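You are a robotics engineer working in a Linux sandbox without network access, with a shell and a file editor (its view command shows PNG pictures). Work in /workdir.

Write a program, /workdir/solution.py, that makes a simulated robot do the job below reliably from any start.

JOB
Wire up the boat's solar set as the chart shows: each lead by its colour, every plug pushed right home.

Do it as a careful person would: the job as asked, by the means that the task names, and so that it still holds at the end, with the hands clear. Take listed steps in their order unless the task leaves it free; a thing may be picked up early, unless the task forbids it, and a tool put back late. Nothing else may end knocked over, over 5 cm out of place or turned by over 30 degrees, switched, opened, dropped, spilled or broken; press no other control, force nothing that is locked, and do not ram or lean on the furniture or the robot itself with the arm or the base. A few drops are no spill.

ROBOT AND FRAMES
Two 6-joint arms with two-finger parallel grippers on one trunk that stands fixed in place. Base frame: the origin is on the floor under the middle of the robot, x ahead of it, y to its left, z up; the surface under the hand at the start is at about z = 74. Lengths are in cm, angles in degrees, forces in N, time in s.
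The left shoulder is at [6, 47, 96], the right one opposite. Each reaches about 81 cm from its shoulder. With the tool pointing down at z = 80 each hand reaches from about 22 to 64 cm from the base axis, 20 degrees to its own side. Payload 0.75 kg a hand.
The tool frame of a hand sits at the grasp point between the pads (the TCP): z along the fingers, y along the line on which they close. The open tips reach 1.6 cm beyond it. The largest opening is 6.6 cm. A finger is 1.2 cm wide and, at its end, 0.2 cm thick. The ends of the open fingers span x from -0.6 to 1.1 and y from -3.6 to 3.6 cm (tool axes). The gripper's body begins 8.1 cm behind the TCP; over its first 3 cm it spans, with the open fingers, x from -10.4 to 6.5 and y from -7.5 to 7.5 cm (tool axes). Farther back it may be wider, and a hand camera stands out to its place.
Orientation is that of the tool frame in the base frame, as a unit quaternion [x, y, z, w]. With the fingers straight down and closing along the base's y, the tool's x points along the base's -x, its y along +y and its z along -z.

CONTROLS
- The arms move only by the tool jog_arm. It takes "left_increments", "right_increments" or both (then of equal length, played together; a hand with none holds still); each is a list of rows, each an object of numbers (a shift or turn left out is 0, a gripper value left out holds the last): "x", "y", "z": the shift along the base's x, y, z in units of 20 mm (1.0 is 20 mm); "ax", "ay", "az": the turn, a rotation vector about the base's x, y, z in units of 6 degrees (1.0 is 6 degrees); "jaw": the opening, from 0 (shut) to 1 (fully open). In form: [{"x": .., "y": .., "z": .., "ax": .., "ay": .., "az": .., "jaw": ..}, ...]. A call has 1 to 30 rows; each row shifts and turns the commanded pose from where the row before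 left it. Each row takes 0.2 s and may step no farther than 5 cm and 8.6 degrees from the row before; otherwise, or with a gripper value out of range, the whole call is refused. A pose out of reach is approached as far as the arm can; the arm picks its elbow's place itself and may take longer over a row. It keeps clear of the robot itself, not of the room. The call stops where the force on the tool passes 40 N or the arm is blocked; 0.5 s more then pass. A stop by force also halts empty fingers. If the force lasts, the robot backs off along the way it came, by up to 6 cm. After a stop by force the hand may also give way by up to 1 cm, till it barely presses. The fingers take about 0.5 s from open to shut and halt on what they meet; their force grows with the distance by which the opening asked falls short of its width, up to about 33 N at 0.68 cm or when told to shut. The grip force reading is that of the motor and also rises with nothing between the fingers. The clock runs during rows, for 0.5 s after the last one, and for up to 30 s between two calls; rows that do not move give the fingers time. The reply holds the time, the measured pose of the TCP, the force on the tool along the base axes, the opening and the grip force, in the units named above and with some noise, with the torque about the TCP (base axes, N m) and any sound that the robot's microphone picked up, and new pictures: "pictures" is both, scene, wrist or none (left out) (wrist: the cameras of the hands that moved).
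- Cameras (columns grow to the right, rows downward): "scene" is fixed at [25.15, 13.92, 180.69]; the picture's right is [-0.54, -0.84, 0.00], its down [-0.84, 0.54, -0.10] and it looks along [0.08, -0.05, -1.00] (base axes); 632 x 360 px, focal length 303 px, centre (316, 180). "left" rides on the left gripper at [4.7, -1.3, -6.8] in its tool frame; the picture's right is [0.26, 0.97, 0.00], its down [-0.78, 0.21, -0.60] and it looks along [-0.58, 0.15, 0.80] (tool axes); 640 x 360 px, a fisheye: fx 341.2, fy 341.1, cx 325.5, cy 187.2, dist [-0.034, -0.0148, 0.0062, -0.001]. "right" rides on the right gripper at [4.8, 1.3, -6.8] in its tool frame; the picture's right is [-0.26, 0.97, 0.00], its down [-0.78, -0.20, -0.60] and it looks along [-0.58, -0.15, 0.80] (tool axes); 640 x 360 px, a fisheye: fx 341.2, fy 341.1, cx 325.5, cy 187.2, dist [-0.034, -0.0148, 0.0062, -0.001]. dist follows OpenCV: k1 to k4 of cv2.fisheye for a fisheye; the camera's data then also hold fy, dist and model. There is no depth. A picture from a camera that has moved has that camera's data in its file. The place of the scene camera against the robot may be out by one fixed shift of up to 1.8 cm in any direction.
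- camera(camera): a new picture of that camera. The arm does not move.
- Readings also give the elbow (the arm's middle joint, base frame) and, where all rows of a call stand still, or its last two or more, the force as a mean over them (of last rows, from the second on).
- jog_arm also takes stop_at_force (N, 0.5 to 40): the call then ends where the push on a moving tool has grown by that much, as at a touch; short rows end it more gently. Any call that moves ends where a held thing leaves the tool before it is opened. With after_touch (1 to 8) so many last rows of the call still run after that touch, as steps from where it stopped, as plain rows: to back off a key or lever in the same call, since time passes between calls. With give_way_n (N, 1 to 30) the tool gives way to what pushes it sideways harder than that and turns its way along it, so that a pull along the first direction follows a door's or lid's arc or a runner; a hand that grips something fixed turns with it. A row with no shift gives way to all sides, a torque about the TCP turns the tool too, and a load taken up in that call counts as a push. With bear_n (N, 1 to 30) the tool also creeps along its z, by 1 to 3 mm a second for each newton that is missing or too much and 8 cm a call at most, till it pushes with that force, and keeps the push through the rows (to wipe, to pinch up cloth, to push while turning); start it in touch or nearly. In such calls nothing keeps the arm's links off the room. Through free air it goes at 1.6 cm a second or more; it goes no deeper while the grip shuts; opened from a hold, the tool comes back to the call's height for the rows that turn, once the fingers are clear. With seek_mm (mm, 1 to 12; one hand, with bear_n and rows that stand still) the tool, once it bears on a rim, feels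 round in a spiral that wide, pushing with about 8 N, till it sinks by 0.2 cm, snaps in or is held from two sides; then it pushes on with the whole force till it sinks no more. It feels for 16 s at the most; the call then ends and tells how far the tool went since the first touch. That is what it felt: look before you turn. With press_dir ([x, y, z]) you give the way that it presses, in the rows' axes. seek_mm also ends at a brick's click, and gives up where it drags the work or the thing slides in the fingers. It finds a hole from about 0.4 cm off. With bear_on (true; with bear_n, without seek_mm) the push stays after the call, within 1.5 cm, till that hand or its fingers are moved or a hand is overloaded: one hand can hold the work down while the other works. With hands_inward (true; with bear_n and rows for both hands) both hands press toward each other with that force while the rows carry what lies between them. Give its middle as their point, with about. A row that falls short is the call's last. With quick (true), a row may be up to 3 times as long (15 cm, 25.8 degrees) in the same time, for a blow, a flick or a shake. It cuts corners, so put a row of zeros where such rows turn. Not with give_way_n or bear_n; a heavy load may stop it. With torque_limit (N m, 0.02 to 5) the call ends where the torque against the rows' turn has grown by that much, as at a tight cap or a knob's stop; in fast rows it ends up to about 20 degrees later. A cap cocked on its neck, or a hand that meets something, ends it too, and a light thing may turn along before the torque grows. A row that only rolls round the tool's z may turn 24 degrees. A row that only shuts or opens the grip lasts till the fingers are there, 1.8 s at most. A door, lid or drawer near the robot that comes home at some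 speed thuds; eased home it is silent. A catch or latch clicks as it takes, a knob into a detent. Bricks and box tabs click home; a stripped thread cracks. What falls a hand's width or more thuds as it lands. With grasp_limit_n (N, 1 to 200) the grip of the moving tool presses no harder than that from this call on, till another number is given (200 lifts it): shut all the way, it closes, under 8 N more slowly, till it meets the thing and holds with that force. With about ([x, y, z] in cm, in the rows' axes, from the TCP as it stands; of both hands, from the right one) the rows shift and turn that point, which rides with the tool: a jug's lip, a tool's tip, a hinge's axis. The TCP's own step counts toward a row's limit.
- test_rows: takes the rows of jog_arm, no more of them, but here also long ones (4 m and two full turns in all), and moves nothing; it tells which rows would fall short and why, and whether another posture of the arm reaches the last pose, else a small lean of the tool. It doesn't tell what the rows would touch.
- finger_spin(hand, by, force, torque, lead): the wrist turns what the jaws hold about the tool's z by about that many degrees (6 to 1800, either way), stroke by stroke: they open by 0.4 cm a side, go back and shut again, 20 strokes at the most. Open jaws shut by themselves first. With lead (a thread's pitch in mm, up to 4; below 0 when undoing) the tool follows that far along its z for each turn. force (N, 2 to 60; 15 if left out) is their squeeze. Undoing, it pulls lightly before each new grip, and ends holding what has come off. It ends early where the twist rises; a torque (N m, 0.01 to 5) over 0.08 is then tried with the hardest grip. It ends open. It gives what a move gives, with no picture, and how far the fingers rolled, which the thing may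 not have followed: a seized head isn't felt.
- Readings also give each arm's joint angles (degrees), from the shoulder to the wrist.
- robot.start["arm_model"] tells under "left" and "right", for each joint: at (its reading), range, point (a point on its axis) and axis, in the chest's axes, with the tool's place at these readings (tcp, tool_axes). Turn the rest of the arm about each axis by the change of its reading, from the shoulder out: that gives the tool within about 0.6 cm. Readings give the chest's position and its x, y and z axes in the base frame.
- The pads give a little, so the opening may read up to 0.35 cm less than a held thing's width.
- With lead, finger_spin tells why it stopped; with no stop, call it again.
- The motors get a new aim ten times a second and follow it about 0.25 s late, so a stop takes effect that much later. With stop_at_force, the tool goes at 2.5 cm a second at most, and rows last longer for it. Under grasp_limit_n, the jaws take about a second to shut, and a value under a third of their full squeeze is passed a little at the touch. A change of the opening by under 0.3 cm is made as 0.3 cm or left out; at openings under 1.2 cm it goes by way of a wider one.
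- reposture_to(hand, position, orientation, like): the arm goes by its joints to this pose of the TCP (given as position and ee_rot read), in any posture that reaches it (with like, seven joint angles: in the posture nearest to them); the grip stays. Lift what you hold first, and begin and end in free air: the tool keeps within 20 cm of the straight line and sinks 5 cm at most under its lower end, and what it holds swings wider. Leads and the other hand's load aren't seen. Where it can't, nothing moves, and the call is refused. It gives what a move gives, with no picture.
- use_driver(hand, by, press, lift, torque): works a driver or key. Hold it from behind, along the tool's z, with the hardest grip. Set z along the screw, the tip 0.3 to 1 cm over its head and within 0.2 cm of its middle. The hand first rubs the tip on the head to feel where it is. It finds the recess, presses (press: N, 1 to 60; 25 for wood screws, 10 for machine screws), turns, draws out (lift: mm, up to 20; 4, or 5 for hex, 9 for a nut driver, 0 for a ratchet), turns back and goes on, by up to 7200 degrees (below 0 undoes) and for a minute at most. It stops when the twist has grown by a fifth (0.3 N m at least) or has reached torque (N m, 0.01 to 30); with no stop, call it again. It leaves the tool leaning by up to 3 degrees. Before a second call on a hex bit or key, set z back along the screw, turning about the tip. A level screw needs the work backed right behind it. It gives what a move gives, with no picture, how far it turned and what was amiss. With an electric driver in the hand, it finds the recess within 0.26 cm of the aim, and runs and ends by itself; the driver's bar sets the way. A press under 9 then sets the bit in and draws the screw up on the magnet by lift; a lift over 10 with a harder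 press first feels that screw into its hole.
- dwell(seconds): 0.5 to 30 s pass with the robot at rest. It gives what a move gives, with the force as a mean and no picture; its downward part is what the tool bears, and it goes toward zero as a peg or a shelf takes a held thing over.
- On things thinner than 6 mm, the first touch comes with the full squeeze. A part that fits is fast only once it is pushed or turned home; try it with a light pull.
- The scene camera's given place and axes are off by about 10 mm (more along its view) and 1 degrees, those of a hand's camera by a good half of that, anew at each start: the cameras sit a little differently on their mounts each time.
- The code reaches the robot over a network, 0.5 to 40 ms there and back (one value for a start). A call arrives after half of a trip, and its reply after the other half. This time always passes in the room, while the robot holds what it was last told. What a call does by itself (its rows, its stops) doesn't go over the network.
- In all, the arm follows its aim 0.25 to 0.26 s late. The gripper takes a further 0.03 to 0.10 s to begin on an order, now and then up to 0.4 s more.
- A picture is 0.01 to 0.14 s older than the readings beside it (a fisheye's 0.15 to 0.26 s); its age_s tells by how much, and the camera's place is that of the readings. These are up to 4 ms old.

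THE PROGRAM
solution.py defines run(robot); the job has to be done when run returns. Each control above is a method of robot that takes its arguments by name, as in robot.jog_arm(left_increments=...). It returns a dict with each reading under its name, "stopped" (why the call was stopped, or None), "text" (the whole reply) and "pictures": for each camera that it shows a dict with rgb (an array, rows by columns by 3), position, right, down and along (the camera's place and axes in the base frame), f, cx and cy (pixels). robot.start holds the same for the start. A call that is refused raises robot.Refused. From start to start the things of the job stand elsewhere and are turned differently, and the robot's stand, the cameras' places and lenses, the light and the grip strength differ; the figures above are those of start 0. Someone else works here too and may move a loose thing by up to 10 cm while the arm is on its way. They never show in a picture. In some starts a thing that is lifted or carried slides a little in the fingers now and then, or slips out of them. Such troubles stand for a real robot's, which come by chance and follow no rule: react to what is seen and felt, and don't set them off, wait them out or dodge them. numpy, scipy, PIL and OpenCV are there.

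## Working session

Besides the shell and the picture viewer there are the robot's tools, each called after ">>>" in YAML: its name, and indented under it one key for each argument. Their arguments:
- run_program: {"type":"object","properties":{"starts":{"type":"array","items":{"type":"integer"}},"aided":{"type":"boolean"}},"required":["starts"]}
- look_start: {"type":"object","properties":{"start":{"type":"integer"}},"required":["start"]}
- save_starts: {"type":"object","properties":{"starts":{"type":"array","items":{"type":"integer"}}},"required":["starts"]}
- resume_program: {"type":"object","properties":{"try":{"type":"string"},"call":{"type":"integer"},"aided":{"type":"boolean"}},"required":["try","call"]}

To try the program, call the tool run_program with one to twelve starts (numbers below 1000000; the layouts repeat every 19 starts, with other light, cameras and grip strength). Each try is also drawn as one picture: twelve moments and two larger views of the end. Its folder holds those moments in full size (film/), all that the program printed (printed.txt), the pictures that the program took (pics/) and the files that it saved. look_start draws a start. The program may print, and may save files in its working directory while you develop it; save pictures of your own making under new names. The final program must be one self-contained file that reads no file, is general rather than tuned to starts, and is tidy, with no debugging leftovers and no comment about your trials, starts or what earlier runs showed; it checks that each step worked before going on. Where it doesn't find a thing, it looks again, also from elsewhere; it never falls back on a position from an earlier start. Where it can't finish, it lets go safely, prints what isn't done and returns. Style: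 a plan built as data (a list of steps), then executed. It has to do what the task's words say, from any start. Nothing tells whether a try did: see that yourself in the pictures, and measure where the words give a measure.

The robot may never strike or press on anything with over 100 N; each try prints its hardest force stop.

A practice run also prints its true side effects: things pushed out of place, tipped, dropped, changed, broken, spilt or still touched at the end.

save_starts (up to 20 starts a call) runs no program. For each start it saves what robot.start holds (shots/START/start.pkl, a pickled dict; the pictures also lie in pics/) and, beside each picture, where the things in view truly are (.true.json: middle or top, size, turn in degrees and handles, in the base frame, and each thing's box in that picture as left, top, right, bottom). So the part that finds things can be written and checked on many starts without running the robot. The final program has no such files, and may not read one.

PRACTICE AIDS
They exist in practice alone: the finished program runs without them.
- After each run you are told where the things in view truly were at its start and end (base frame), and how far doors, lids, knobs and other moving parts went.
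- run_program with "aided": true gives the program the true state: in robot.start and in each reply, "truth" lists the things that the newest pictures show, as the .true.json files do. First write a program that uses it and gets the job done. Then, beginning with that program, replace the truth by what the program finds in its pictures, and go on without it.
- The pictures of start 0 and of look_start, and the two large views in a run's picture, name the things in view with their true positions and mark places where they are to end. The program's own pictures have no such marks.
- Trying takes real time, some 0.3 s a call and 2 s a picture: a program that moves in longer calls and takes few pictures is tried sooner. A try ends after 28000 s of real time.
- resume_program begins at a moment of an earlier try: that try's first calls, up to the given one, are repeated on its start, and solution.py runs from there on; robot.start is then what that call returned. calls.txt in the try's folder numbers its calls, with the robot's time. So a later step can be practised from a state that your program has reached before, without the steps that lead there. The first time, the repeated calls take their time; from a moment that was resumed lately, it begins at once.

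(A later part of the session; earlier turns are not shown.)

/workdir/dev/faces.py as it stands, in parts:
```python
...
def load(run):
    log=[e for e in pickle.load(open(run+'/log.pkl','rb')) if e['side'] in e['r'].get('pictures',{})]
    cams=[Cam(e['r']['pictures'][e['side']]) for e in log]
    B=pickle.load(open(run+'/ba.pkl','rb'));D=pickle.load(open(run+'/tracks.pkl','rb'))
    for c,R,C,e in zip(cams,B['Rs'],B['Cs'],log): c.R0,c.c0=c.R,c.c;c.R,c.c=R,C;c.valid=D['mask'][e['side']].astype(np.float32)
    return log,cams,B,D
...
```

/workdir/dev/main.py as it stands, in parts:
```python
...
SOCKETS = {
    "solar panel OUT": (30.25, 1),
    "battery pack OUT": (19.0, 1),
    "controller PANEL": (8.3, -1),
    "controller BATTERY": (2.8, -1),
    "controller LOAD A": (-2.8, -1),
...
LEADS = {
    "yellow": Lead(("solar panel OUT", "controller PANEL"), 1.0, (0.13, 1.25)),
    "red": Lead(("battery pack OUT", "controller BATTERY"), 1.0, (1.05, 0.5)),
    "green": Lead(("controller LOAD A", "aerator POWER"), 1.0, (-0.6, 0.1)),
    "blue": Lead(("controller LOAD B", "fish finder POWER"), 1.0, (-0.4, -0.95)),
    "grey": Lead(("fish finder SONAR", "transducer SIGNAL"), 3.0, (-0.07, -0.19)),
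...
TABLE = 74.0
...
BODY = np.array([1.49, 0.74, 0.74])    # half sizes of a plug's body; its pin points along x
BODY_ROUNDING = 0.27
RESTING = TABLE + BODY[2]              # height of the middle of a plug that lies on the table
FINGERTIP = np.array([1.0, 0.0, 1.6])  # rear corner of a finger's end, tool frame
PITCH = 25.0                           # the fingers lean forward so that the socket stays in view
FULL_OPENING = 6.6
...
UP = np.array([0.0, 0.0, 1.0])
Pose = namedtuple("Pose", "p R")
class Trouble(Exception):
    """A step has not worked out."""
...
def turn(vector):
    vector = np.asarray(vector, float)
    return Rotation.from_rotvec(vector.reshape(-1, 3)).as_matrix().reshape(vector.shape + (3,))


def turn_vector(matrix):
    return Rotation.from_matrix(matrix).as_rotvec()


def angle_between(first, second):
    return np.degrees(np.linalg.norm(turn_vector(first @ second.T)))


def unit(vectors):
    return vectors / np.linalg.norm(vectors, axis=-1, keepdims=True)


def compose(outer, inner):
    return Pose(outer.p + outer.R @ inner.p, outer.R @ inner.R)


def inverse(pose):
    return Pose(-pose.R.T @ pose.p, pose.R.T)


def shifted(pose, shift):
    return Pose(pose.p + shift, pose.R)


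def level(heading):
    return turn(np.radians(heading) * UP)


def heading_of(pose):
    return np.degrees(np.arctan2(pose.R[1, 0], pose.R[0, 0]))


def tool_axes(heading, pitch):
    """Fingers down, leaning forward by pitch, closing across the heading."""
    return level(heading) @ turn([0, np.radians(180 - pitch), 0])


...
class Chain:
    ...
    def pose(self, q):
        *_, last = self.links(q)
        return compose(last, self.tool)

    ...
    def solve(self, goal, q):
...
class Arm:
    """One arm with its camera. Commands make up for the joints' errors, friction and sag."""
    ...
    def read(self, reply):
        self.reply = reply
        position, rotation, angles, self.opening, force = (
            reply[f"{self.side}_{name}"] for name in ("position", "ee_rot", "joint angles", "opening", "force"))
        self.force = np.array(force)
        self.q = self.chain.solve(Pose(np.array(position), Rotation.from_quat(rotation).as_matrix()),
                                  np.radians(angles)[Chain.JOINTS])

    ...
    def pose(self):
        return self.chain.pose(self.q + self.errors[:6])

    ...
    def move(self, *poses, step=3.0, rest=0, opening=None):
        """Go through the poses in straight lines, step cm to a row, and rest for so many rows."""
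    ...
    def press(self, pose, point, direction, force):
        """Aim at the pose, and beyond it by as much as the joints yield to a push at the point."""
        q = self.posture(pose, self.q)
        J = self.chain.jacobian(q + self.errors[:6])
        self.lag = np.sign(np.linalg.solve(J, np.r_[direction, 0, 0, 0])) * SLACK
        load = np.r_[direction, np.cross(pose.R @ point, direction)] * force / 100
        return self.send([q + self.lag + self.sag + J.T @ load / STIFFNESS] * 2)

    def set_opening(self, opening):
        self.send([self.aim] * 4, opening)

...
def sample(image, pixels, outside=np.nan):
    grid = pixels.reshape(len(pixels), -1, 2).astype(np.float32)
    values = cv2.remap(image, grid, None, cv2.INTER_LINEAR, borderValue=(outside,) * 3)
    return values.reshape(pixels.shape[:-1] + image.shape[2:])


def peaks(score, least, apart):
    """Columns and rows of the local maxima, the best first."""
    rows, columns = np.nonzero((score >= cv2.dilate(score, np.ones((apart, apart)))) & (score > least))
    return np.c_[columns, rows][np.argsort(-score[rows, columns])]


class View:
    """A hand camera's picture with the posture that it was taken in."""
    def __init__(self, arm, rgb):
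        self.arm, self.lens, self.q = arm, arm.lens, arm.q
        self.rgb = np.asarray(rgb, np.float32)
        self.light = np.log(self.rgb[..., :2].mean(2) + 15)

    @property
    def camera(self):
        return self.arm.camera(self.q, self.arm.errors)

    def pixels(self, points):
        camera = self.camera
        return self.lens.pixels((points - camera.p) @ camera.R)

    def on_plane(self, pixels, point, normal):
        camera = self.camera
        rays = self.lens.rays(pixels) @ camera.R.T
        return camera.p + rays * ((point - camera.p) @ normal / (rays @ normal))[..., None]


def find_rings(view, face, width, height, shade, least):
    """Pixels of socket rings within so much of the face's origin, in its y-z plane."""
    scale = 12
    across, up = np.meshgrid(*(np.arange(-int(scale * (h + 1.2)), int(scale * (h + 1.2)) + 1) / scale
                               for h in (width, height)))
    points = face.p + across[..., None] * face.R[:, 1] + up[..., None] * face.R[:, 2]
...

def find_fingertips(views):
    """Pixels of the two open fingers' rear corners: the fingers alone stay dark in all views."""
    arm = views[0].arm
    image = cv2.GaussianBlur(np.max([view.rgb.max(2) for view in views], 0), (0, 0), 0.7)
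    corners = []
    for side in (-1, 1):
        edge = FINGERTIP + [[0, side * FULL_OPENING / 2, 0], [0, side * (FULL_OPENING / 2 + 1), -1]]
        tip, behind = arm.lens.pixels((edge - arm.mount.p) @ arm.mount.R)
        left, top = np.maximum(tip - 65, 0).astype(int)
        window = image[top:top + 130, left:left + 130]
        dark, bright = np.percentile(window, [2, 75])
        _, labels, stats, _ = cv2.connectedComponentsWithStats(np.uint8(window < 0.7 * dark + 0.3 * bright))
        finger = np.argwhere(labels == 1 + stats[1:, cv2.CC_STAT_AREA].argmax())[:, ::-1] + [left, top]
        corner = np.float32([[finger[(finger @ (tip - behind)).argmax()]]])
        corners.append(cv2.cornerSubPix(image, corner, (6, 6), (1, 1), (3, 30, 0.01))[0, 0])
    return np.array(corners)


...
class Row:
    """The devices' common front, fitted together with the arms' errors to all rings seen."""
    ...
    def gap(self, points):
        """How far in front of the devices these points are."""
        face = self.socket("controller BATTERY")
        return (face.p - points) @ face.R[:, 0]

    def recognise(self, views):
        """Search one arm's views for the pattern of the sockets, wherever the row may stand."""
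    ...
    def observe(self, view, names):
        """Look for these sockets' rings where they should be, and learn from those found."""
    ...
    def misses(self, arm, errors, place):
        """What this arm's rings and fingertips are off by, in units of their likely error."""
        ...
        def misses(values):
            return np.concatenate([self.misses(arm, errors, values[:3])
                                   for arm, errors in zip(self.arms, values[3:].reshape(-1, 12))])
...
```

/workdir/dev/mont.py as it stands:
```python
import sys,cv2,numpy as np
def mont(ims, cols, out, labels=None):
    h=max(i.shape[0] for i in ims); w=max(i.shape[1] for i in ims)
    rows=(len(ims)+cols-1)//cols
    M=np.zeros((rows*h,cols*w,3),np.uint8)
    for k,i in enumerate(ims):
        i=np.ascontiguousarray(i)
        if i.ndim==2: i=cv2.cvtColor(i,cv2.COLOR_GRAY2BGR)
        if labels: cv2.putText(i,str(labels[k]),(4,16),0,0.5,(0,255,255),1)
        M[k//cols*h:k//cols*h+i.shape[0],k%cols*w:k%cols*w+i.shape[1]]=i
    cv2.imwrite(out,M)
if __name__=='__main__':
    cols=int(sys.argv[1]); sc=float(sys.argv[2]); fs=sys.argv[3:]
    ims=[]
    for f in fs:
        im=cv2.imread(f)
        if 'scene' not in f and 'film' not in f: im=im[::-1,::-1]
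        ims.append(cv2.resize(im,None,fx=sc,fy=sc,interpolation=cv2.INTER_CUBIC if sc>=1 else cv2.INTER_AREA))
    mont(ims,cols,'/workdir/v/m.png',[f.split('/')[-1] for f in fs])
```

```bash
cd /workdir; python3 - <<'E'
s=open('dev/main.py').read()
s=s.replace('''        self.light = np.log(self.rgb[..., :2].mean(2) + 15)

    @property
    def camera(self):''','''        self.light = np.log(self.rgb[..., :2].mean(2) + 15)

    def likeness(self, colour):
        """For each pixel, from 0 to 1, how much it looks like this lead."""
        red, green, blue = cv2.split(self.rgb)
        green = np.where(green > 248, np.maximum(green, 1.2 * blue), green)    # overexposed table
        red = np.where(red > 248, np.maximum(red, 1.13 * green), red)
        r, g, b = np.log([red + 8, green + 8, blue + 8])
        tint = cv2.GaussianBlur(np.dstack([r - g, (r + g) / 2 - b]), (0, 0), 0.7)
        bright = np.max([red, green, blue], 0)
        floor = np.s_[:len(bright) // 3]    # the camera hangs upside down
        table = np.percentile(bright[floor], 70)
        tint -= np.median(tint[floor][bright[floor] > 0.7 * table], 0)
        wanted = np.array(LEADS[colour].tint)
        along = tint @ wanted / (wanted @ wanted)
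        across = np.abs(tint @ [wanted[1], -wanted[0]]) / (wanted @ wanted)
        match = np.clip(np.minimum(along - 0.7 * across - 0.15, 2.6 - along) / 0.45, 0, 1)
        return np.float32(match * np.clip((bright / table - 0.28) / 0.12, 0, 1))

    @property
    def camera(self):''')
s=s.replace('''def find_fingertips(views):''','''def outline(plug, eye):
    """Points and outward normals of a plug body's outline, seen from the eye."""
    eye = (eye - plug.p) @ plug.R
    core = BODY - BODY_ROUNDING
    points, normals = [], []
    for along, sides in ((0, [1, 2]), (1, [0, 2]), (2, [0, 1])):
        for signs in ((-1, -1), (-1, 1), (1, -1), (1, 1)):
            if np.sum(signs * eye[sides] > BODY[sides]) == 1:
                edge = np.zeros((7 if along else 14, 3))
                edge[:, along] = np.linspace(-core[along], core[along], len(edge))
                edge[:, sides] = signs * core[sides]
                normal = unit(np.cross(np.eye(3)[along], edge - eye))
                normal *= np.sign(normal[:, sides] @ signs)[:, None]
                points.append(edge + BODY_ROUNDING * normal)
                normals.append(normal)
    points, normals = np.vstack(points), np.vstack(normals)
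    tail = np.outer(np.linspace(-BODY[0], -4, 12), [1, 0, 0])
    clear = np.linalg.norm(np.cross(unit(points - eye)[:, None], tail - eye), axis=2).min(1) > 0.45
    return plug.p + points[clear] @ plug.R.T, normals[clear] @ plug.R.T


def fit_plug(view, likeness, guess, spread):
    """Lay a plug's outline on the picture, from a guess that is good to the spread (cm and degrees
    along the plug's axes). Gives its pose and the share of the outline that the picture bears out."""
    camera, plug = view.camera, guess
    scale = view.lens.focus[0] / np.linalg.norm(guess.p - camera.p)
    firmness = np.diag(np.r_[spread[:3], np.radians(spread[3:])] ** -2.0)
    for reach in np.maximum(scale * np.array([0.4, 0.4, 0.3, 0.2, 0.15, 0.1, 0.1]), 3):
        points, normals = outline(plug, camera.p)
        pixels = view.pixels(points)
        outward = unit(view.pixels(points + 0.01 * normals) - pixels)
        steps = np.arange(-reach - 1, reach + 1.1, 0.5)
        lines = pixels[:, None] + steps[:, None] * outward[:, None]
        like, shades = sample(likeness, lines), sample(view.rgb, lines)
        drop = np.nan_to_num(like[:, :-4] - like[:, 4:])
        near = np.abs(np.arange(drop.shape[1]) - drop.argmax(1)[:, None]) <= 3
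        change = np.nan_to_num(((shades[:, :-4] - shades[:, 4:]) ** 2).sum(2)) * near
        weights = np.maximum(change - 0.4 * change.max(1, keepdims=True), 0) + 1e-9
        off = weights @ steps[2:-2] / weights.sum(1)
        clear = drop.max(1) > 0.2
        trust = clear / (1 + (off / (reach / 4)) ** 2)
        J = scale * np.c_[normals @ guess.R, np.cross(points - plug.p, normals) @ guess.R]
        back = np.r_[(guess.p - plug.p) @ guess.R, turn_vector(guess.R @ plug.R.T) @ guess.R]
        step = np.linalg.solve(J.T * trust @ J + firmness, J.T * trust @ off + firmness @ back)
        plug = Pose(plug.p + guess.R @ step[:3], turn(guess.R @ step[3:]) @ plug.R)
    return plug, np.mean(clear & (np.abs(off) < max(1.2, 0.05 * scale)))


def find_plugs(view, colour, row):
    """The plugs of this colour that lie on the table, each with its support in the picture."""
    likeness, scale = view.likeness(colour), 8
    ground = np.dstack(np.meshgrid(np.arange(0, 45, 1 / scale), np.arange(-35, 35, 1 / scale), 0.0))
    ground += np.r_[view.camera.p[:2], RESTING]
    footprint = np.nan_to_num(np.min([sample(likeness, view.pixels(ground + height * UP)) for height in (-0.5, 0.5)], 0))
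    footprint[row.gap(ground) < 0.3] = 0
    cells = np.dstack(np.meshgrid(*[np.arange(-22, 23) / scale] * 2))
    headings, scores = np.arange(-90, 90, 10), []
    for heading in headings:
        beyond = (np.abs(cells @ level(heading)[:2, :2]) - BODY[:2]).max(2)
        inside, around = beyond < -0.1, (beyond > 0.2) & (beyond < 0.7)
        scores.append(cv2.filter2D(footprint, -1, inside / inside.sum() - around / around.sum()))
    plugs = []
    for column, line in peaks(np.max(scores, 0), 0.4, 2 * scale + 1)[:4]:
        heading = headings[np.argmax([score[line, column] for score in scores])]
        plug, support = fit_plug(view, likeness, Pose(ground[line, column], level(heading)), [1, 1, 0.05, 1, 1, 15])
        fan = np.array([level(a)[:, 0] for a in np.arange(-40, 41, 1.5)]) @ plug.R.T
        fan = (LEADS[colour].pin + np.arange(2.4, 5, 0.3))[:, None, None] * fan
        cable = [(np.nan_to_num(sample(likeness, view.pixels(spots))) * (row.gap(spots) > 2.5)).max(1).mean()
                 for spots in (plug.p - 0.45 * UP + way * fan for way in (1, -1))]
        if cable[0] > cable[1] + 0.4 * plug.R[0, 0]:
            plug = Pose(plug.p, plug.R @ level(180))
        if support > 0.5 and all(np.linalg.norm(plug.p - other.p) > 1.4 for other, _ in plugs):
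            plugs.append((plug, support))
    return plugs


def find_fingertips(views):''')
open('dev/main.py','w').write(s)
E
cat > dev/t_plug.py <<'E'
import sys,pickle,time,json,glob
sys.path.insert(0,'/workdir/dev')
from main import *
from mont import mont
np.set_printoptions(suppress=True,linewidth=200,precision=2)
class Fake: pass
ims=[]
for run,st in(('runs/004_start0',0),('runs/004_start9',9)):
    rob=Fake();rob.start=pickle.load(open(f'shots/{st}/start.pkl','rb'))
    T=[t for f in glob.glob(f'shots/{st}/pics/*.true.json') for t in json.load(open(f))['things'] if 'plug' in t['name']]
    arms=[Arm(rob,s) for s in('left','right')];row=Row(arms)
    log=pickle.load(open(run+'/log.pkl','rb'));VV=[]
    for arm in arms:
        V=[]
        for e in log:
            if e['side']==arm.side and arm.side in e['r'].get('pictures',{}):
                arm.read(e['r']);V.append(View(arm,e['r']['pictures'][arm.side]['rgb']))
        arm.fingertips=find_fingertips(V[::4]);row.recognise(V[::4]);[row.observe(v,SOCKETS) for v in V];VV+=V
    for k,v in list(enumerate(VV))[::3]:
        o=[];t0=time.time()
        for c in LEADS:
            for p,s in find_plugs(v,c,row):
                t=min([t for t in T if t['name']==c+' plug'],key=lambda t:np.linalg.norm(t['centre']-p.p))
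                d=p.p+p.R[:,0]*(LEADS[c].pin-1)/2-t['centre']
                o.append('%s %.2f %s %.0f'%(c[:2]+c[-1],s,d.round(1),heading_of(p)-t['yaw']-90))
        print(k,v.camera.p.round(0),'%.1fs'%(time.time()-t0),' | '.join(o))
        if k in(24,27,39,42): ims+=[v.rgb[::-1,::-1,::-1].astype(np.uint8),(v.likeness('grey')[::-1,::-1]*255).astype(np.uint8)]
mont(ims,4,'v/m.png')
E
python3 dev/t_plug.py
```

```text
0 [34. 39. 94.] 0.8s red 0.90 [ 0.1 -0.1  0. ] -0
3 [34. 16. 93.] 0.8s yew 1.00 [ 0.2 -0.2  0. ] 1 | yew 0.77 [ 0.1 -0.2  0. ] 2 | red 1.00 [ 0.1 -0.1  0. ] 0 | red 1.00 [ 0.1 -0.1  0. ] 1 | grn 0.75 [ 0.2 -0.1  0. ] -0
6 [38. -0. 85.] 0.8s grn 1.00 [ 0.1 -0.1  0. ] 0 | grn 0.68 [ 0.1 -0.1  0. ] -1
9 [38. 17. 85.] 0.8s red 1.00 [ 0.1 -0.1  0. ] 0 | red 1.00 [ 0.1 -0.1  0. ] 0
12 [38. 35. 86.] 0.8s red 0.91 [ 0.1 -0.   0. ] -0
15 [37. 20. 88.] 0.8s yew 0.94 [ 0.2 -0.2  0. ] 1 | red 1.00 [ 0.1 -0.1  0. ] 0 | red 1.00 [ 0.1 -0.2  0. ] -0
18 [30. 10. 85.] 0.8s red 1.00 [ 0.1 -0.1  0. ] 0 | red 0.73 [ 0.1 -0.1  0. ] 1 | grn 0.84 [ 0.2 -0.1  0. ] -1 | grn 0.92 [ 0.2 -0.1  0. ] -1 | ble 1.00 [ 0.2 -0.2  0. ] -1
21 [30. 33. 87.] 0.8s yew 1.00 [ 0.2 -0.1  0. ] 0 | red 1.00 [ 0.1 -0.   0. ] -2 | red 0.94 [ 0.1 -0.   0. ] -1
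24 [ 33. -17.  94.] 0.8s grn 0.82 [ 0.1 -0.1  0. ] 1 | grn 0.71 [ 0.1 -0.1  0. ] -0
27 [33.  6. 93.] 0.8s red 0.98 [0.6 1.1 0.1] -1 | red 0.76 [0.7 1.5 0. ] 3 | grn 1.00 [0.4 0.3 0.1] 0 | grn 0.86 [0.5 0.4 0. ] 1 | ble 1.00 [0.3 0.2 0. ] -0 | ble 0.98 [0.3 0.2 0.1] -1 | gry 0.72 [0.3 0.3 0. ] -1
30 [34. -6. 90.] 0.9s grn 0.72 [ 0.1 -0.1  0. ] -0 | grn 0.76 [ 0.1 -0.2  0. ] -0 | ble 0.98 [ 0.1 -0.2  0. ] 0 | gry 0.83 [ 0.3 -0.2  0. ] -0 | gry 0.64 [ 0.2 -0.2  0. ] -2
33 [ 35. -24.  91.] 0.8s 
36 [ 33. -27.  93.] 0.9s grn 0.92 [ 0.2 -0.1  0. ] 1 | grn 0.73 [ 0.2 -0.   0. ] 4 | ble 1.00 [ 0.2 -0.2  0. ] 1 | ble 0.98 [ 0.2 -0.1  0. ] 0
39 [33. -5. 93.] 0.9s red 1.00 [ 0.1 -0.2  0. ] 1 | red 0.76 [ 0.  -0.2  0. ] 2 | grn 1.00 [ 0.1 -0.2  0. ] 0 | grn 0.96 [ 0.1 -0.2  0. ] -0 | ble 1.00 [ 0.1 -0.2  0. ] 0 | ble 0.76 [ 0.1 -0.2  0. ] -0
42 [ 27. -18.  91.] 0.9s grn 1.00 [ 0.3 -0.1  0. ] 0 | grn 1.00 [ 0.2 -0.1  0. ] 1 | ble 1.00 [ 0.2 -0.1  0. ] 0 | ble 1.00 [ 0.2 -0.1  0. ] 1 | gry 0.94 [ 0.2 -0.2  0. ] -1
0 [35. 38. 94.] 0.9s yew 1.00 [ 0.3 -0.2  0. ] 0 | yew 1.00 [ 0.2 -0.2  0. ] 0 | red 1.00 [ 0.2 -0.2  0. ] -2 | red 1.00 [ 0.2 -0.2  0. ] -1
3 [34. 15. 93.] 0.9s yew 1.00 [ 0.2 -0.2  0. ] -0 | yew 1.00 [ 0.3 -0.2  0. ] -1 | red 1.00 [ 0.2 -0.2  0. ] 0 | red 1.00 [ 0.2 -0.1  0. ] 1 | grn 1.00 [ 0.2 -0.1  0. ] -0 | grn 0.90 [ 0.1 -0.1  0. ] -0
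6 [38. -2. 85.] 0.9s red 1.00 [ 0.1 -0.1  0. ] -1 | red 0.94 [ 0.1 -0.1  0. ] -0 | grn 0.98 [ 0.2 -0.1  0. ] 1 | grn 0.71 [ 0.1 -0.1  0. ] 0
9 [38. 16. 85.] 0.9s yew 0.89 [ 0.2 -0.1  0. ] -0 | red 1.00 [ 0.2 -0.1  0. ] -1 | red 0.86 [ 0.2 -0.1  0. ] -0 | grn 0.76 [ 0.2 -0.1  0. ] -1
12 [38. 34. 85.] 0.9s yew 1.00 [ 0.3 -0.2  0. ] -0 | red 1.00 [ 0.2 -0.2  0. ] -1
15 [37. 19. 88.] 0.8s red 1.00 [ 0.2 -0.2  0. ] -1 | red 1.00 [ 0.2 -0.2  0. ] -0 | grn 1.00 [ 0.1 -0.1  0. ] 0
18 [30.  9. 85.] 0.9s yew 0.96 [ 0.2 -0.3  0. ] -1 | yew 1.00 [ 0.2 -0.2  0. ] 1 | red 0.98 [ 0.2 -0.1  0. ] 0 | grn 0.96 [ 0.1 -0.1  0. ] -0 | ble 1.00 [0.2 0.  0. ] -2
21 [30. 32. 86.] 0.9s yew 0.98 [ 0.3 -0.2  0. ] 0 | red 1.00 [ 0.2 -0.2  0. ] -1 | grn 1.00 [ 0.1 -0.2  0. ] -1
24 [ 34. -17.  94.] 0.9s grn 0.94 [ 0.2 -0.1  0. ] 1 | grn 0.94 [0.1 0.  0. ] 0 | gry 0.90 [ 0.  -0.1  0. ] -0 | gry 0.90 [ 0.1 -0.1  0. ] -0
27 [34.  6. 93.] 0.9s red 1.00 [-0.1 -0.3  0. ] 0 | red 1.00 [-0.2 -0.5  0. ] 1 | grn 1.00 [-0.1 -0.1  0. ] -1 | grn 0.98 [-0.2 -0.1  0. ] 1 | ble 1.00 [0.  0.1 0. ] -1 | ble 1.00 [-0.  0.  0.] -1 | gry 0.94 [-0.1  0.   0. ] -0
30 [35. -6. 90.] 0.9s red 0.66 [ 0.2 -0.2  0. ] 1 | grn 0.88 [ 0.1 -0.1  0. ] 1 | ble 1.00 [ 0.2 -0.1  0. ] 0 | ble 1.00 [ 0.2 -0.1  0. ] -1 | gry 0.94 [ 0.  -0.1  0. ] -0 | gry 0.90 [-0.  -0.1  0. ] -0
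33 [ 35. -24.  90.] 0.9s grn 0.96 [0.2 0.  0. ] 0 | gry 0.92 [ 0.  -0.1  0. ] 1 | gry 0.90 [ 0.  -0.1  0. ] -1
36 [ 34. -27.  93.] 0.9s ble 1.00 [ 0.2 -0.1  0. ] -0 | ble 1.00 [ 0.1 -0.   0. ] 0 | gry 0.92 [ 0.  -0.1  0. ] 1 | gry 0.76 [ 0.  -0.2  0. ] -1
39 [34. -5. 93.] 0.9s grn 0.94 [ 0.1 -0.2  0. ] 2 | grn 1.00 [ 0.2 -0.2  0. ] 1 | ble 1.00 [ 0.2 -0.1  0. ] -1 | ble 1.00 [ 0.2 -0.1  0. ] -1 | gry 0.86 [ 0.1 -0.3  0. ] -2
42 [ 27. -18.  91.] 0.9s grn 0.84 [ 0.1 -0.2  0. ] 1 | grn 0.88 [ 0.1 -0.1  0. ] 2 | ble 1.00 [ 0.1 -0.2  0. ] 0 | ble 1.00 [ 0.1 -0.1  0. ] 0 | gry 0.78 [ 0.  -0.1  0. ] 1 | gry 0.70 [ 0.  -0.2  0. ] -2
```

View /workdir/v/m.png

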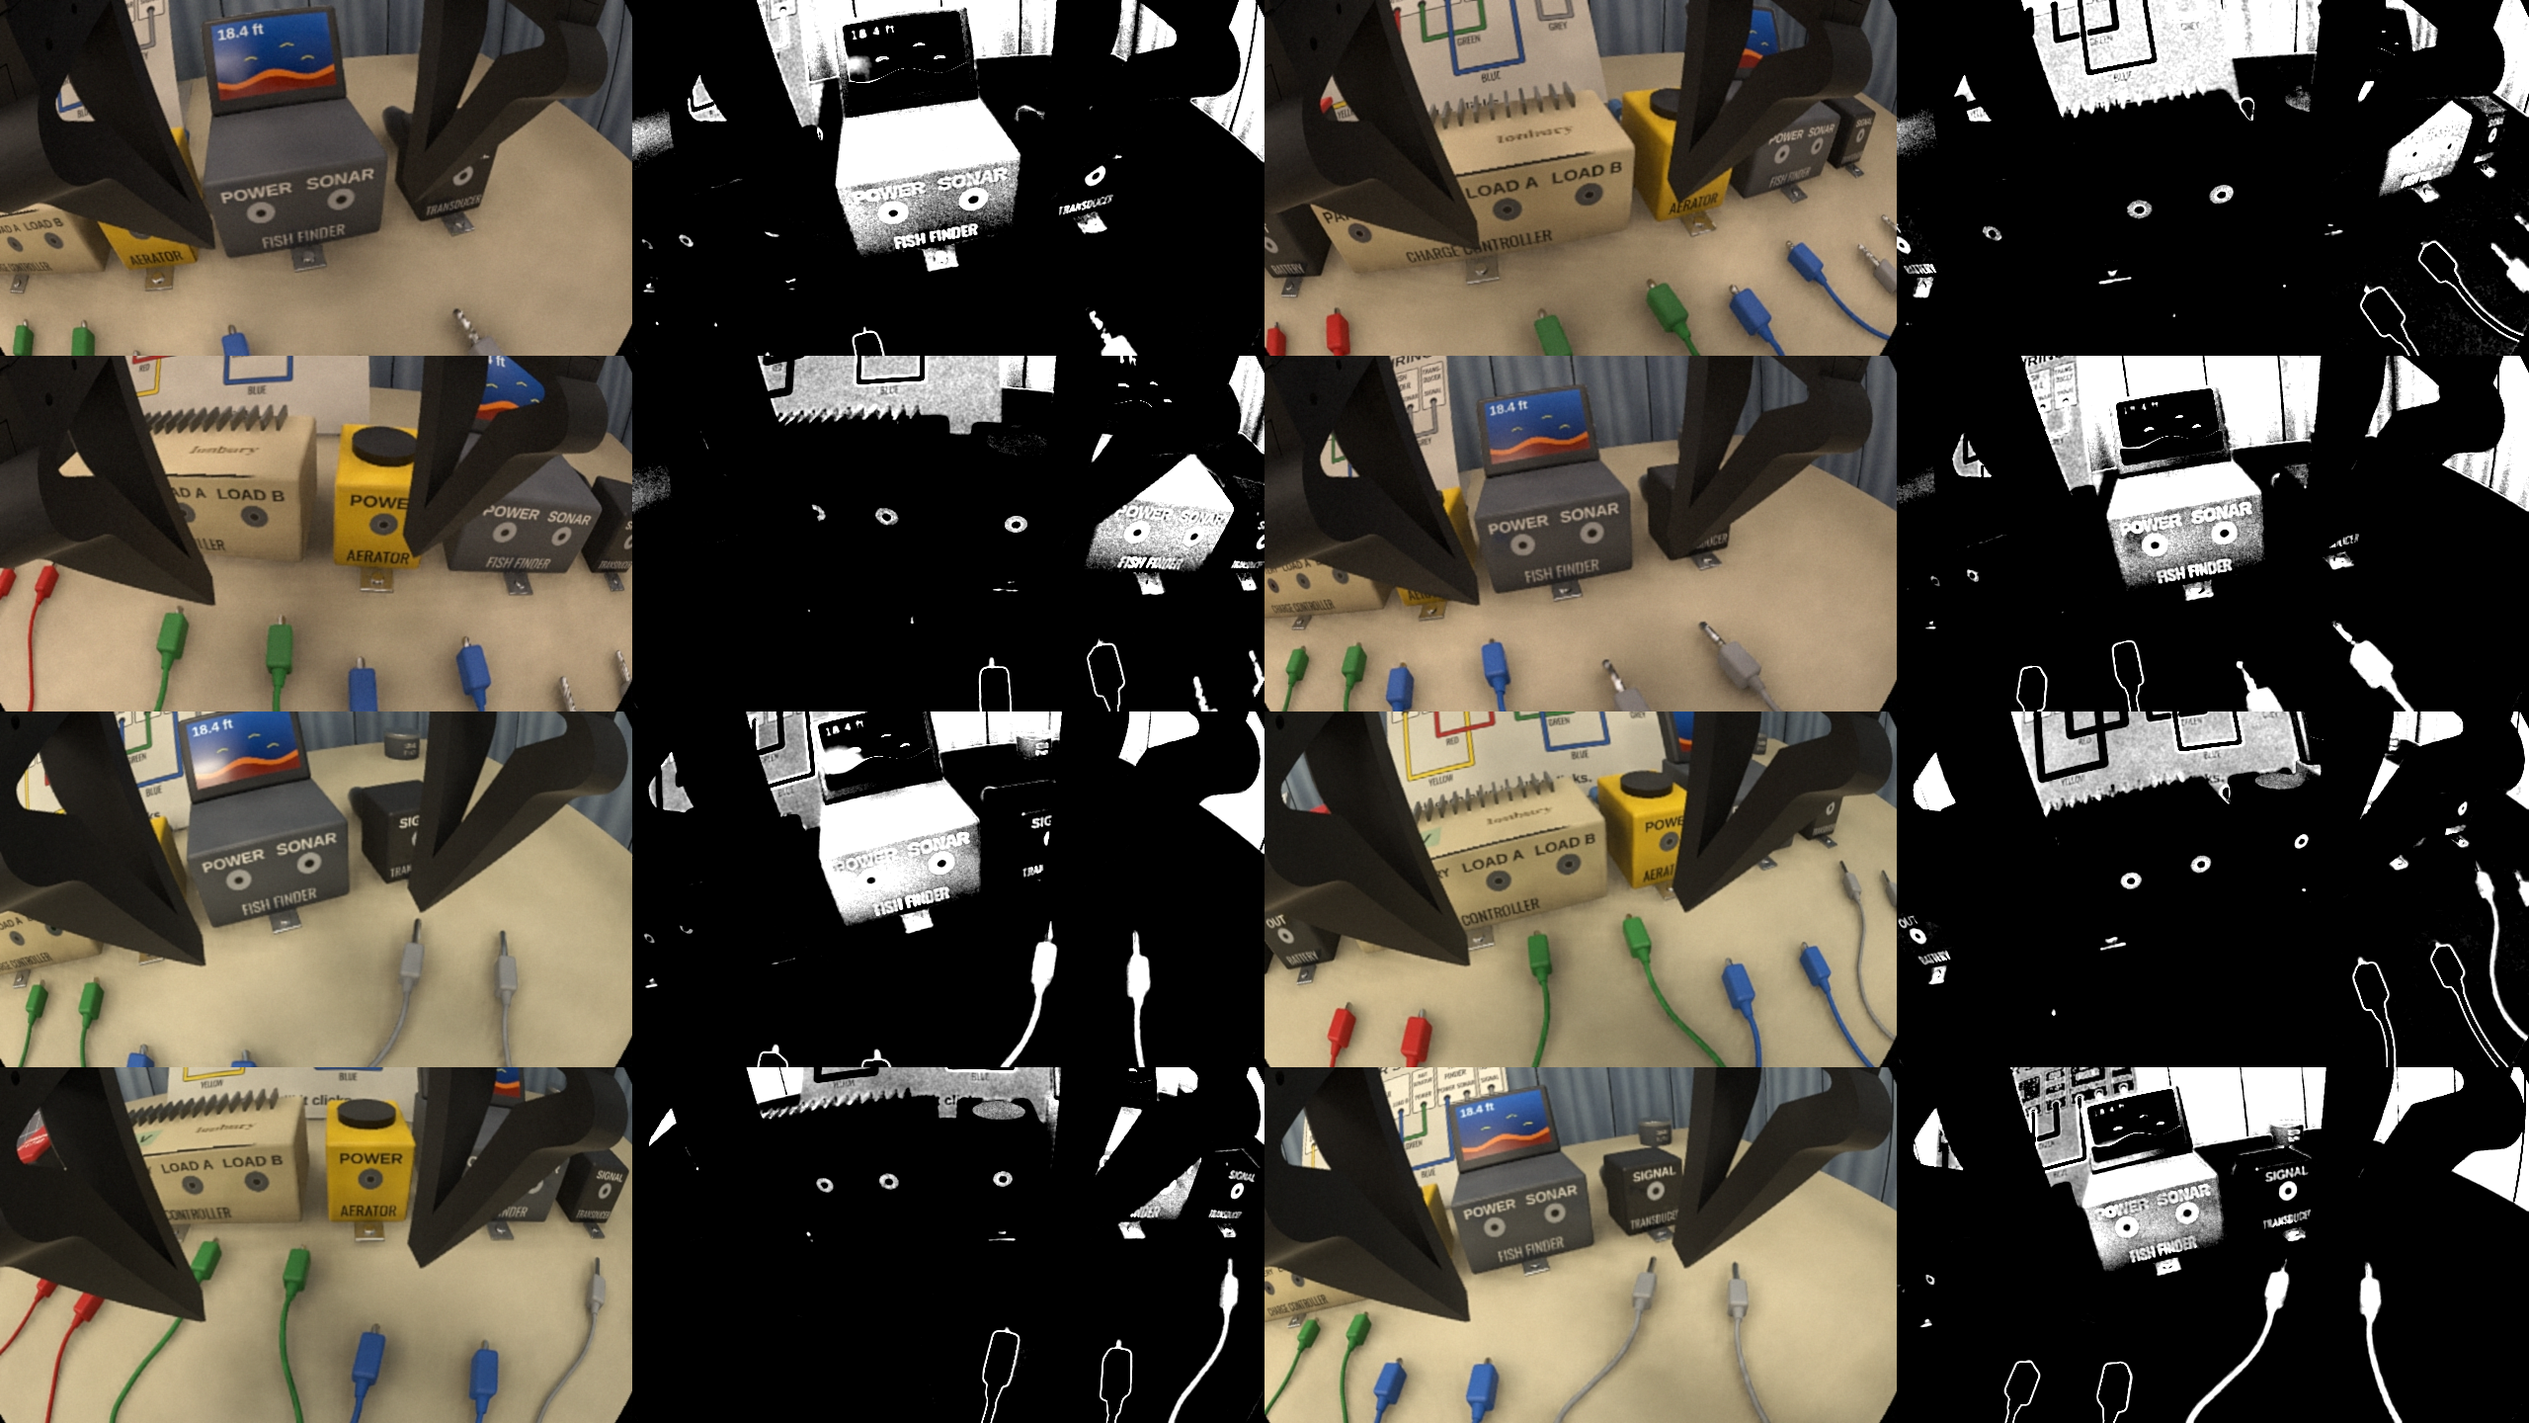

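```bash
cd /workdir; cat >> dev/main.py <<'E'


# ---------------------------------------------------------------- the job

def grasp_pose(plug, pitch=PITCH):
    """The tool round a plug that lies on the table, its fingertips just clear of the top."""
    axes = tool_axes(heading_of(plug), pitch)
    corner = plug.p - 0.25 * level(heading_of(plug))[:, 0]
    corner[2] = max(plug.p[2], RESTING) - 0.54
    return Pose(corner - axes @ FINGERTIP, axes)


def backed(pose, back, up):
    """The tool's pose drawn back against its heading, and raised."""
    return shifted(pose, -back * unit(np.cross(pose.R[:, 1], UP)) + up * UP)


def seated_pose(socket, roll=0.0):
    return Pose(socket.p - BODY[0] * socket.R[:, 0], socket.R @ turn([np.radians(roll), 0, 0]))


class Job:
    def __init__(self, robot):
        self.arms = [Arm(robot, "left"), Arm(robot, "right")]
        self.row = Row(self.arms)
        self.loose = {colour: [] for colour in LEADS}    # plugs last seen on the table
        self.filled = set()
        self.working = None

    # -------- getting about

    def park(self, arm):
        here = arm.pose
        arm.move(shifted(here, max(90 - here.p[2], 0) * UP),
                 Pose(np.array([32, arm.sign * 44, 98]), tool_axes(0, 10)), step=4, opening=FULL_OPENING)

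    def use(self, arm):
        if self.working not in (arm, None):
            self.park(self.working)
        self.working = arm

    def travel(self, arm, goal, **how):
        """Over the cables and the plugs in their sockets to a pose, and come to rest there."""
        here = arm.pose
        if np.linalg.norm((goal.p - here.p)[:2]) > 4:
            height = max(84, min(here.p[2], goal.p[2]))
            way = [shifted(pose, max(height - pose.p[2], 0) * UP) for pose in (here, goal)]
            arm.move(*way, **how)
        return arm.move(goal, rest=2, **how)

    def look(self, arm):
        view = arm.look()
        rings = self.row.observe(view, [name for name in SOCKETS if name not in self.filled])
        return view, rings

    # -------- finding things

    def survey(self):
        for arm in self.arms:
            self.park(arm)
        for arm in self.arms:
            self.use(arm)
            views = []
            for x, y, z, pitch in ((34, 37, 94, 15), (32, 23, 94, 10), (34, 9, 94, 15),
                                   (30, 2, 94, 25), (38, 16, 92, 25), (38, 30, 92, 25), (28, 44, 96, 30)):
                arm.move(Pose(np.array([x, arm.sign * y, z]), tool_axes(0, pitch)), rest=3)
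                views.append(arm.look())
                if len(views) >= 3:
                    arm.fingertips = find_fingertips(views)
                    if self.row.recognise(views):
                        break
            else:
                raise Trouble("the sockets are not to be seen")
            for view in views:
                self.row.observe(view, SOCKETS)
            for offset, heading in ((8, -15), (26, 10)):
                middle = Pose(np.r_[self.row.place[:2], 85], level(self.row.place[2]))
                spot = middle.p + middle.R @ [-14, arm.sign * offset + (arm.sign - 1) * 3, 0]
                self.travel(arm, Pose(spot, tool_axes(arm.sign * heading, PITCH)))
                views.append(self.look(arm)[0])
            for colour in LEADS:
                self.note_plugs(colour, views)

    def note_plugs(self, colour, views):
        """Put the plugs that these views show in place of those remembered nearby."""
        seen = sorted((found for view in views for found in find_plugs(view, colour, self.row)), key=lambda found: -found[1])
        kept = []
        for plug in [plug for plug, _ in seen] + self.loose[colour]:
            if all(np.linalg.norm(plug.p - other.p) > 2 for other in kept):
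                kept.append(plug)
        self.loose[colour] = kept[:2]
        return [plug for plug, _ in seen]

    def search(self, colour):
        """Sweep the table for a lead's loose plugs, starting before its sockets."""
        names = LEADS[colour].sockets
        middle = np.mean([self.row.socket(name).p for name in names], 0)
        spots = [np.array([middle[0] - back, y, 90]) for y in np.arange(-48, 57, 13.0) for back in (15, 26)]
        self.loose[colour], views = [], []
        for spot in sorted(spots, key=lambda spot: np.linalg.norm(spot - middle))[:12]:
            arm = self.arms[0] if spot[1] > 0 else self.arms[1]
            self.use(arm)
            self.travel(arm, Pose(spot, tool_axes(0, 10)), opening=FULL_OPENING)
            self.note_plugs(colour, [self.look(arm)[0]])
            if len(self.loose[colour]) >= len(set(names) - self.filled):
                break
        if not self.loose[colour]:
            raise Trouble(f"no loose {colour} plug is to be seen")

    # -------- one plug

    def connect(self, colour, name):
        for _ in range(6):
            try:
                if len(self.loose[colour]) < len(set(LEADS[colour].sockets) - self.filled):
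                    self.search(colour)
                other = next(other for other in LEADS[colour].sockets if other != name)
                towards = self.row.socket(name).p - self.row.socket(other).p
                plug = max(self.loose[colour], key=lambda plug: plug.p @ towards)
                arm = min(self.arms, key=lambda arm: self.effort(arm, plug, name))
                self.use(arm)
                held = self.pick(arm, colour, plug)
                self.insert(arm, colour, held, name)
                return
            except Trouble as trouble:
                print(f"{colour} plug to {name}: {trouble}")
                self.let_go(self.working)
        raise Trouble(f"the {colour} plug did not go into {name}")

    def roll_for(self, arm, held, name):
        """The least roll about the pin that brings the socket within easy reach, and the stretch left."""
        for roll in -arm.sign * np.arange(0, 26, 5.0):
            stretch = arm.stretch(compose(seated_pose(self.row.socket(name), roll), inverse(held)))
            if stretch < 55.5:
                break
        return roll, stretch

    def effort(self, arm, plug, name):
        grasp = grasp_pose(plug)
        roll, stretch = self.roll_for(arm, compose(inverse(grasp), plug), name)
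        return max(arm.stretch(grasp), stretch + abs(roll) / 10)

    def pick(self, arm, colour, plug):
        """Take a plug off the table; gives its pose in the tool's frame."""
        self.loose[colour] = [other for other in self.loose[colour] if other is not plug]
        for _ in range(3):
            self.travel(arm, backed(grasp_pose(plug), 5.5, 5), opening=FULL_OPENING)
            view, _ = self.look(arm)
            seen = [other for other, _ in find_plugs(view, colour, self.row)]
            if not seen:
                raise Trouble("the plug is gone from its place")
            expected, plug = plug, min(seen, key=lambda other: np.linalg.norm(other.p - plug.p))
            if np.linalg.norm(plug.p - expected.p) < 2.5 and angle_between(plug.R, expected.R) < 25:
                break
        plug, _ = fit_plug(view, view.likeness(colour), plug, [1, 1, 0.15, 2, 2, 10])
        note('hover', arm, view, colour, plug, _)
        arm.move(backed(grasp_pose(plug), 1.3, 2.8), opening=3.2)
        arm.move(backed(grasp_pose(plug), 0.8, 1.8), rest=2)
        view, _ = self.look(arm)
        plug, support = fit_plug(view, view.likeness(colour), plug, [1, 1, 0.15, 2, 2, 10])
        note('near', arm, view, colour, plug, support)
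        if support < 0.4:
            raise Trouble("the plug is not under the fingers")
        grasp = grasp_pose(plug)
        for share in (0.5, 0.2, 0.0):
            arm.move(backed(grasp, 0.8 * share, 1.8 * share), step=1)
        note('down', arm, grasp)
        held = compose(inverse(arm.pose), plug)
        arm.set_opening(0)
        note('shut', arm, grasp)
        self.check_grip(arm)
        arm.move(backed(arm.pose, 1, 3), step=1)
        return Pose(held.p * [1, 0, 1], tool_axes(0, PITCH).T)

    def check_grip(self, arm):
        if not 1.15 < arm.opening < 1.7:
            raise Trouble(f"the fingers stand {arm.opening:.1f} cm apart, so they hold no plug squarely")

    def find_held(self, view, colour, held):
        """Where the plug sits between the fingers now; it may have slid or tipped."""
        tool, likeness = view.arm.pose, view.likeness(colour)
        best, most = held, 0
        for slide, drop, tip in [(0, 0, 0)] + [(s, d, t) for s in (0, -0.6, 0.6) for d in (0, 0.5) for t in (0, 15, -15)]:
            guess = compose(compose(tool, held), Pose(np.array([slide, 0, -drop]), turn([0, np.radians(tip), 0])))
            plug, support = fit_plug(view, likeness, guess, [0.5, 0.1, 0.5, 1, 8, 1])
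            if support > most:
                best, most = plug, support
            if most > 0.8:
                break
        note('held', view.arm, view, colour, best, most)
        if most < 0.45:
            raise Trouble("the plug is not to be made out between the fingers")
        return compose(inverse(tool), best)

    def insert(self, arm, colour, held, name):
        pin = LEADS[colour].pin
        roll, _ = self.roll_for(arm, held, name)
        socket = self.row.socket(name)
        home = compose(seated_pose(socket, roll), inverse(held))
        self.travel(arm, shifted(home, -(pin + 4.5) * socket.R[:, 0]), step=2)
        for attempt in range(3):
            for _ in range(3):
                arm.move(shifted(home, -(pin + 2.2) * socket.R[:, 0]), step=1, rest=2)
                self.check_grip(arm)
                view, rings = self.look(arm)
                held = self.find_held(view, colour, held)
                socket = self.row.socket(name)
                if name in rings:
                    socket = Pose(view.on_plane(rings[name], socket.p, socket.R[:, 0]), socket.R)
                home = compose(seated_pose(socket, roll), inverse(held))
                aside = np.linalg.norm(np.cross(home.p - arm.pose.p, socket.R[:, 0]))
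                note('ring', arm, name, name in rings, socket, aside, angle_between(home.R, arm.pose.R), roll)
                if name in rings and aside < 0.35 and angle_between(home.R, arm.pose.R) < 3:
                    break
            if self.push(arm, home, held, socket.R[:, 0], pin):
                break
            arm.move(shifted(home, -(pin + 3) * socket.R[:, 0]), step=0.7)
        else:
            raise Trouble("the plug does not click in")
        self.filled.add(name)
        arm.move(arm.pose)
        arm.set_opening(2.8)
        arm.move(backed(arm.pose, 1.5, 2), step=1, rest=2)
        view, _ = self.look(arm)
        plug, support = fit_plug(view, view.likeness(colour), seated_pose(socket, roll), [1, 0.05, 0.05, 5, 2, 2])
        note('seated', arm, view, colour, plug, support, (plug.p - seated_pose(socket).p) @ socket.R)
        arm.move(backed(arm.pose, 3, 4))

    def push(self, arm, home, held, axis, pin):
        """Bring the pin to the socket's mouth and push straight on, ever harder, till the click."""
        for gap in (1.4, 0.9, 0.5, 0.2):
            arm.move(shifted(home, -(pin + gap) * axis))
        force, left = 0, pin + 0.2
        note('mouth', arm, shifted(home, -(pin + 0.2) * axis))
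        while force <= 32:
            arm.press(shifted(home, (0.25 - left) * axis), held.p, axis, force)
            before, left = left, (home.p - arm.pose.p) @ axis
            note('push', arm, home, force)
            if "snap" in arm.reply["text"]:
                return True
            if before - left < 0.12:
                force += 4
            if force > 12 and left > pin - 0.15 or left < -0.6:
                break
        return False

    def let_go(self, arm):
        """Lay down what the fingers hold, well before the devices, and lift the open hand."""
        if 0.3 < arm.opening < 2.4 and arm.pose.p[2] > TABLE + 2.6:
            here = arm.pose
            spot = here.p - max(9 - self.row.gap(here.p), 0) * level(self.row.place[2])[:, 0]
            arm.move(Pose(spot, here.R), Pose(np.r_[spot[:2], TABLE + 2.5], tool_axes(self.row.place[2], PITCH)), step=1)
        arm.set_opening(3.2)
        arm.move(backed(arm.pose, 3, 6))

    def clear(self):
        self.park(self.working)


PLAN = [("survey",)]
PLAN += [("connect", colour, name) for colour in ("red", "yellow", "green", "blue", "grey") for name in LEADS[colour].sockets]
PLAN += [("clear",)]


def note(*a):
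    pass


def run(robot):
    job = Job(robot)
    for action, *details in PLAN:
        note('step', action, details)
        try:
            getattr(job, action)(*details)
        except Trouble as trouble:
            print(f"Not done: {trouble}.")
            if action == "survey":
                return
E
cat > dev/wrap.py <<'E'
import sys,pickle,time,traceback,copy
import numpy as np
import main
from main import *
np.set_printoptions(suppress=True,linewidth=200,precision=2)
class Rec:
    def __init__(s,robot): s.r=robot;s.start=robot.start;s.Refused=robot.Refused;s.calls=[];s.truth=[]
    def __getattr__(s,n):
        def f(**kw):
            r=getattr(s.r,n)(**kw);s.calls.append((n,kw,r))
            if r.get('pictures'): s.truth=r.get('truth',[])
            x=[x for x in r['text'].split('\n') if 'heard' in x or 'out of reach' in x]
            if r.get('stopped') or [y for y in x if 'snap' not in y]: s.say('   !! call',len(s.calls),r.get('stopped'),x)
            return r
        return f
    def say(s,*a): s.out.write(' '.join(map(str,a))+'\n');s.out.flush()
def run(robot):
    rec=Rec(robot);rec.out=open('notes.txt','w');ev=[];say=rec.say;J=[];t0=time.time()
    init=Job.__init__
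    def ini(s,r): init(s,r);J.append(s)
    Job.__init__=ini
    def note(tag,*a):
        n=len(rec.calls)
        if tag=='step':
            say('==',n,'%.0fs'%(time.time()-t0),*a)
            j=J[0]
            if j.row.place is not None and len(ev)==0:
                say('row',j.row.place,{c:[(p.p[:2].round(0).tolist(),round(heading_of(p))) for p in v] for c,v in j.loose.items()})
                for arm in j.arms: m=j.row.misses(arm,arm.errors,j.row.place);say(np.degrees(arm.errors[:6]),arm.errors[6:9],np.degrees(arm.errors[9:]),'n',len(j.row.sightings[arm]),'tips',m[12:16],'rms %.2f'%m[16:].std())
            return
        arm=a[0]
        if tag in('hover','near','held','seated'):
            view,colour,plug,sup=a[1:5]
            T=[t for t in rec.truth if t['name']==colour+' plug'];s=''
            t=min(T,key=lambda t:np.linalg.norm(t['centre']-plug.p)) if T else None
            if t: s='err %s yaw %.0f tilt %.0f (true %s %d %d)'%((plug.p+plug.R[:,0]*(LEADS[colour].pin-1)/2-t['centre']).round(2),(heading_of(plug)-t['yaw']-90+90)%180-90,np.degrees(np.arcsin(plug.R[2,0]))-t['tilt']+90,t['centre'],t['yaw']+90,t['tilt']-90)
            h=compose(inverse(arm.pose),plug)
            say(' ',n,tag,arm.side[0],'sup %.2f'%sup,s,*((h.p,np.degrees(turn_vector(tool_axes(0,PITCH)@h.R)).round(1)) if tag=='held' else a[5:]))
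            ev.append(dict(tag=tag,n=n,side=arm.side,colour=colour,plug=tuple(plug),sup=sup,q=view.q,errors=arm.errors.copy(),place=J[0].row.place.copy(),truth=t))
        elif tag in('down','shut','mouth','push'):
            g=a[1];say(' ',n,tag,arm.pose.p-g.p,np.degrees(turn_vector(arm.pose.R@g.R.T)).round(1),'f',arm.force,'op',arm.opening,*a[2:],'SNAP' if 'snap' in arm.reply['text'] else '')
        elif tag=='ring':
            say(' ',n,tag,a[1],a[2],a[3].p-J[0].row.socket(a[1]).p,'aside %.2f ang %.1f roll %d'%a[4:7],'stretch %.1f'%arm.stretch(arm.pose))
        else: say(' ',n,tag,*a)
    main.note=note
    main.print=lambda *a:(say('PRINT',len(rec.calls),*a),print(len(rec.calls),*a))
    try: main.run(rec)
    except Exception: print(traceback.format_exc()[-1500:])
    finally:
        Job.__init__=init
        print('calls',len(rec.calls),'filled',len(J[0].filled),'row',J[0].row.place)
        pickle.dump(dict(start=rec.start,calls=rec.calls,ev=ev),open('log.pkl','wb'))
E
cat > solution.py <<'E'
import sys
sys.path.insert(0, '/workdir/dev')
from wrap import run
E
python3 - <<'E'
import sys,pickle
sys.path.insert(0,'/workdir/dev')
from main import *
class F: pass
r=F();r.start=pickle.load(open('/workdir/shots/0/start.pkl','rb'))
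j=Job(r);j.row.place=np.array([57,0,0.]);pl=Pose(np.array([45,0,74.74]),np.eye(3));g=grasp_pose(pl);h=compose(inverse(g),pl);print(g,h,backed(g,5,5).p)
for a in j.arms:
    for n in SOCKETS: print(a.side,n,j.roll_for(a,h,n))
E
```

```text
Pose(p=array([44.98011857,  0.        , 76.07271072]), R=array([[-0.90630779,  0.        ,  0.42261826],
       [ 0.        ,  1.        ,  0.        ],
       [-0.42261826,  0.        , -0.90630779]])) Pose(p=array([0.54520919, 0.        , 1.21624836]), R=array([[-0.90630779,  0.        , -0.42261826],
       [ 0.        ,  1.        ,  0.        ],
       [ 0.42261826,  0.        , -0.90630779]])) [39.98011857  0.         81.07271072]
left solar panel OUT (np.float64(-0.0), np.float64(44.38625113749994))
left battery pack OUT (np.float64(-0.0), np.float64(49.73480468004448))
left controller PANEL (np.float64(-5.0), np.float64(55.30521437898693))
left controller BATTERY (np.float64(-25.0), np.float64(54.59600306398471))
left controller LOAD A (np.float64(-25.0), np.float64(58.438766526493716))
left controller LOAD B (np.float64(-25.0), np.float64(62.47198397758821))
left aerator POWER (np.float64(-25.0), np.float64(69.26526695834944))
left fish finder POWER (np.float64(-25.0), np.float64(76.69918664744134))
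left fish finder SONAR (np.float64(-25.0), np.float64(81.48429980649314))
left transducer SIGNAL (np.float64(-25.0), np.float64(90.35170729053043))
right solar panel OUT (np.float64(25.0), np.float64(80.32547603424382))
right battery pack OUT (np.float64(25.0), np.float64(70.89105607160684))
right controller PANEL (np.float64(25.0), np.float64(62.47810351932822))
right controller BATTERY (np.float64(25.0), np.float64(58.44544330679897))
right controller LOAD A (np.float64(25.0), np.float64(54.60329679101304))
right controller LOAD B (np.float64(5.0), np.float64(55.31137546377108))
right aerator POWER (np.float64(0.0), np.float64(50.89453153585138))
right fish finder POWER (np.float64(0.0), np.float64(46.16632023632986))
right fish finder SONAR (np.float64(0.0), np.float64(43.90371599985579))
right transducer SIGNAL (np.float64(0.0), np.float64(41.45541369933994))
```

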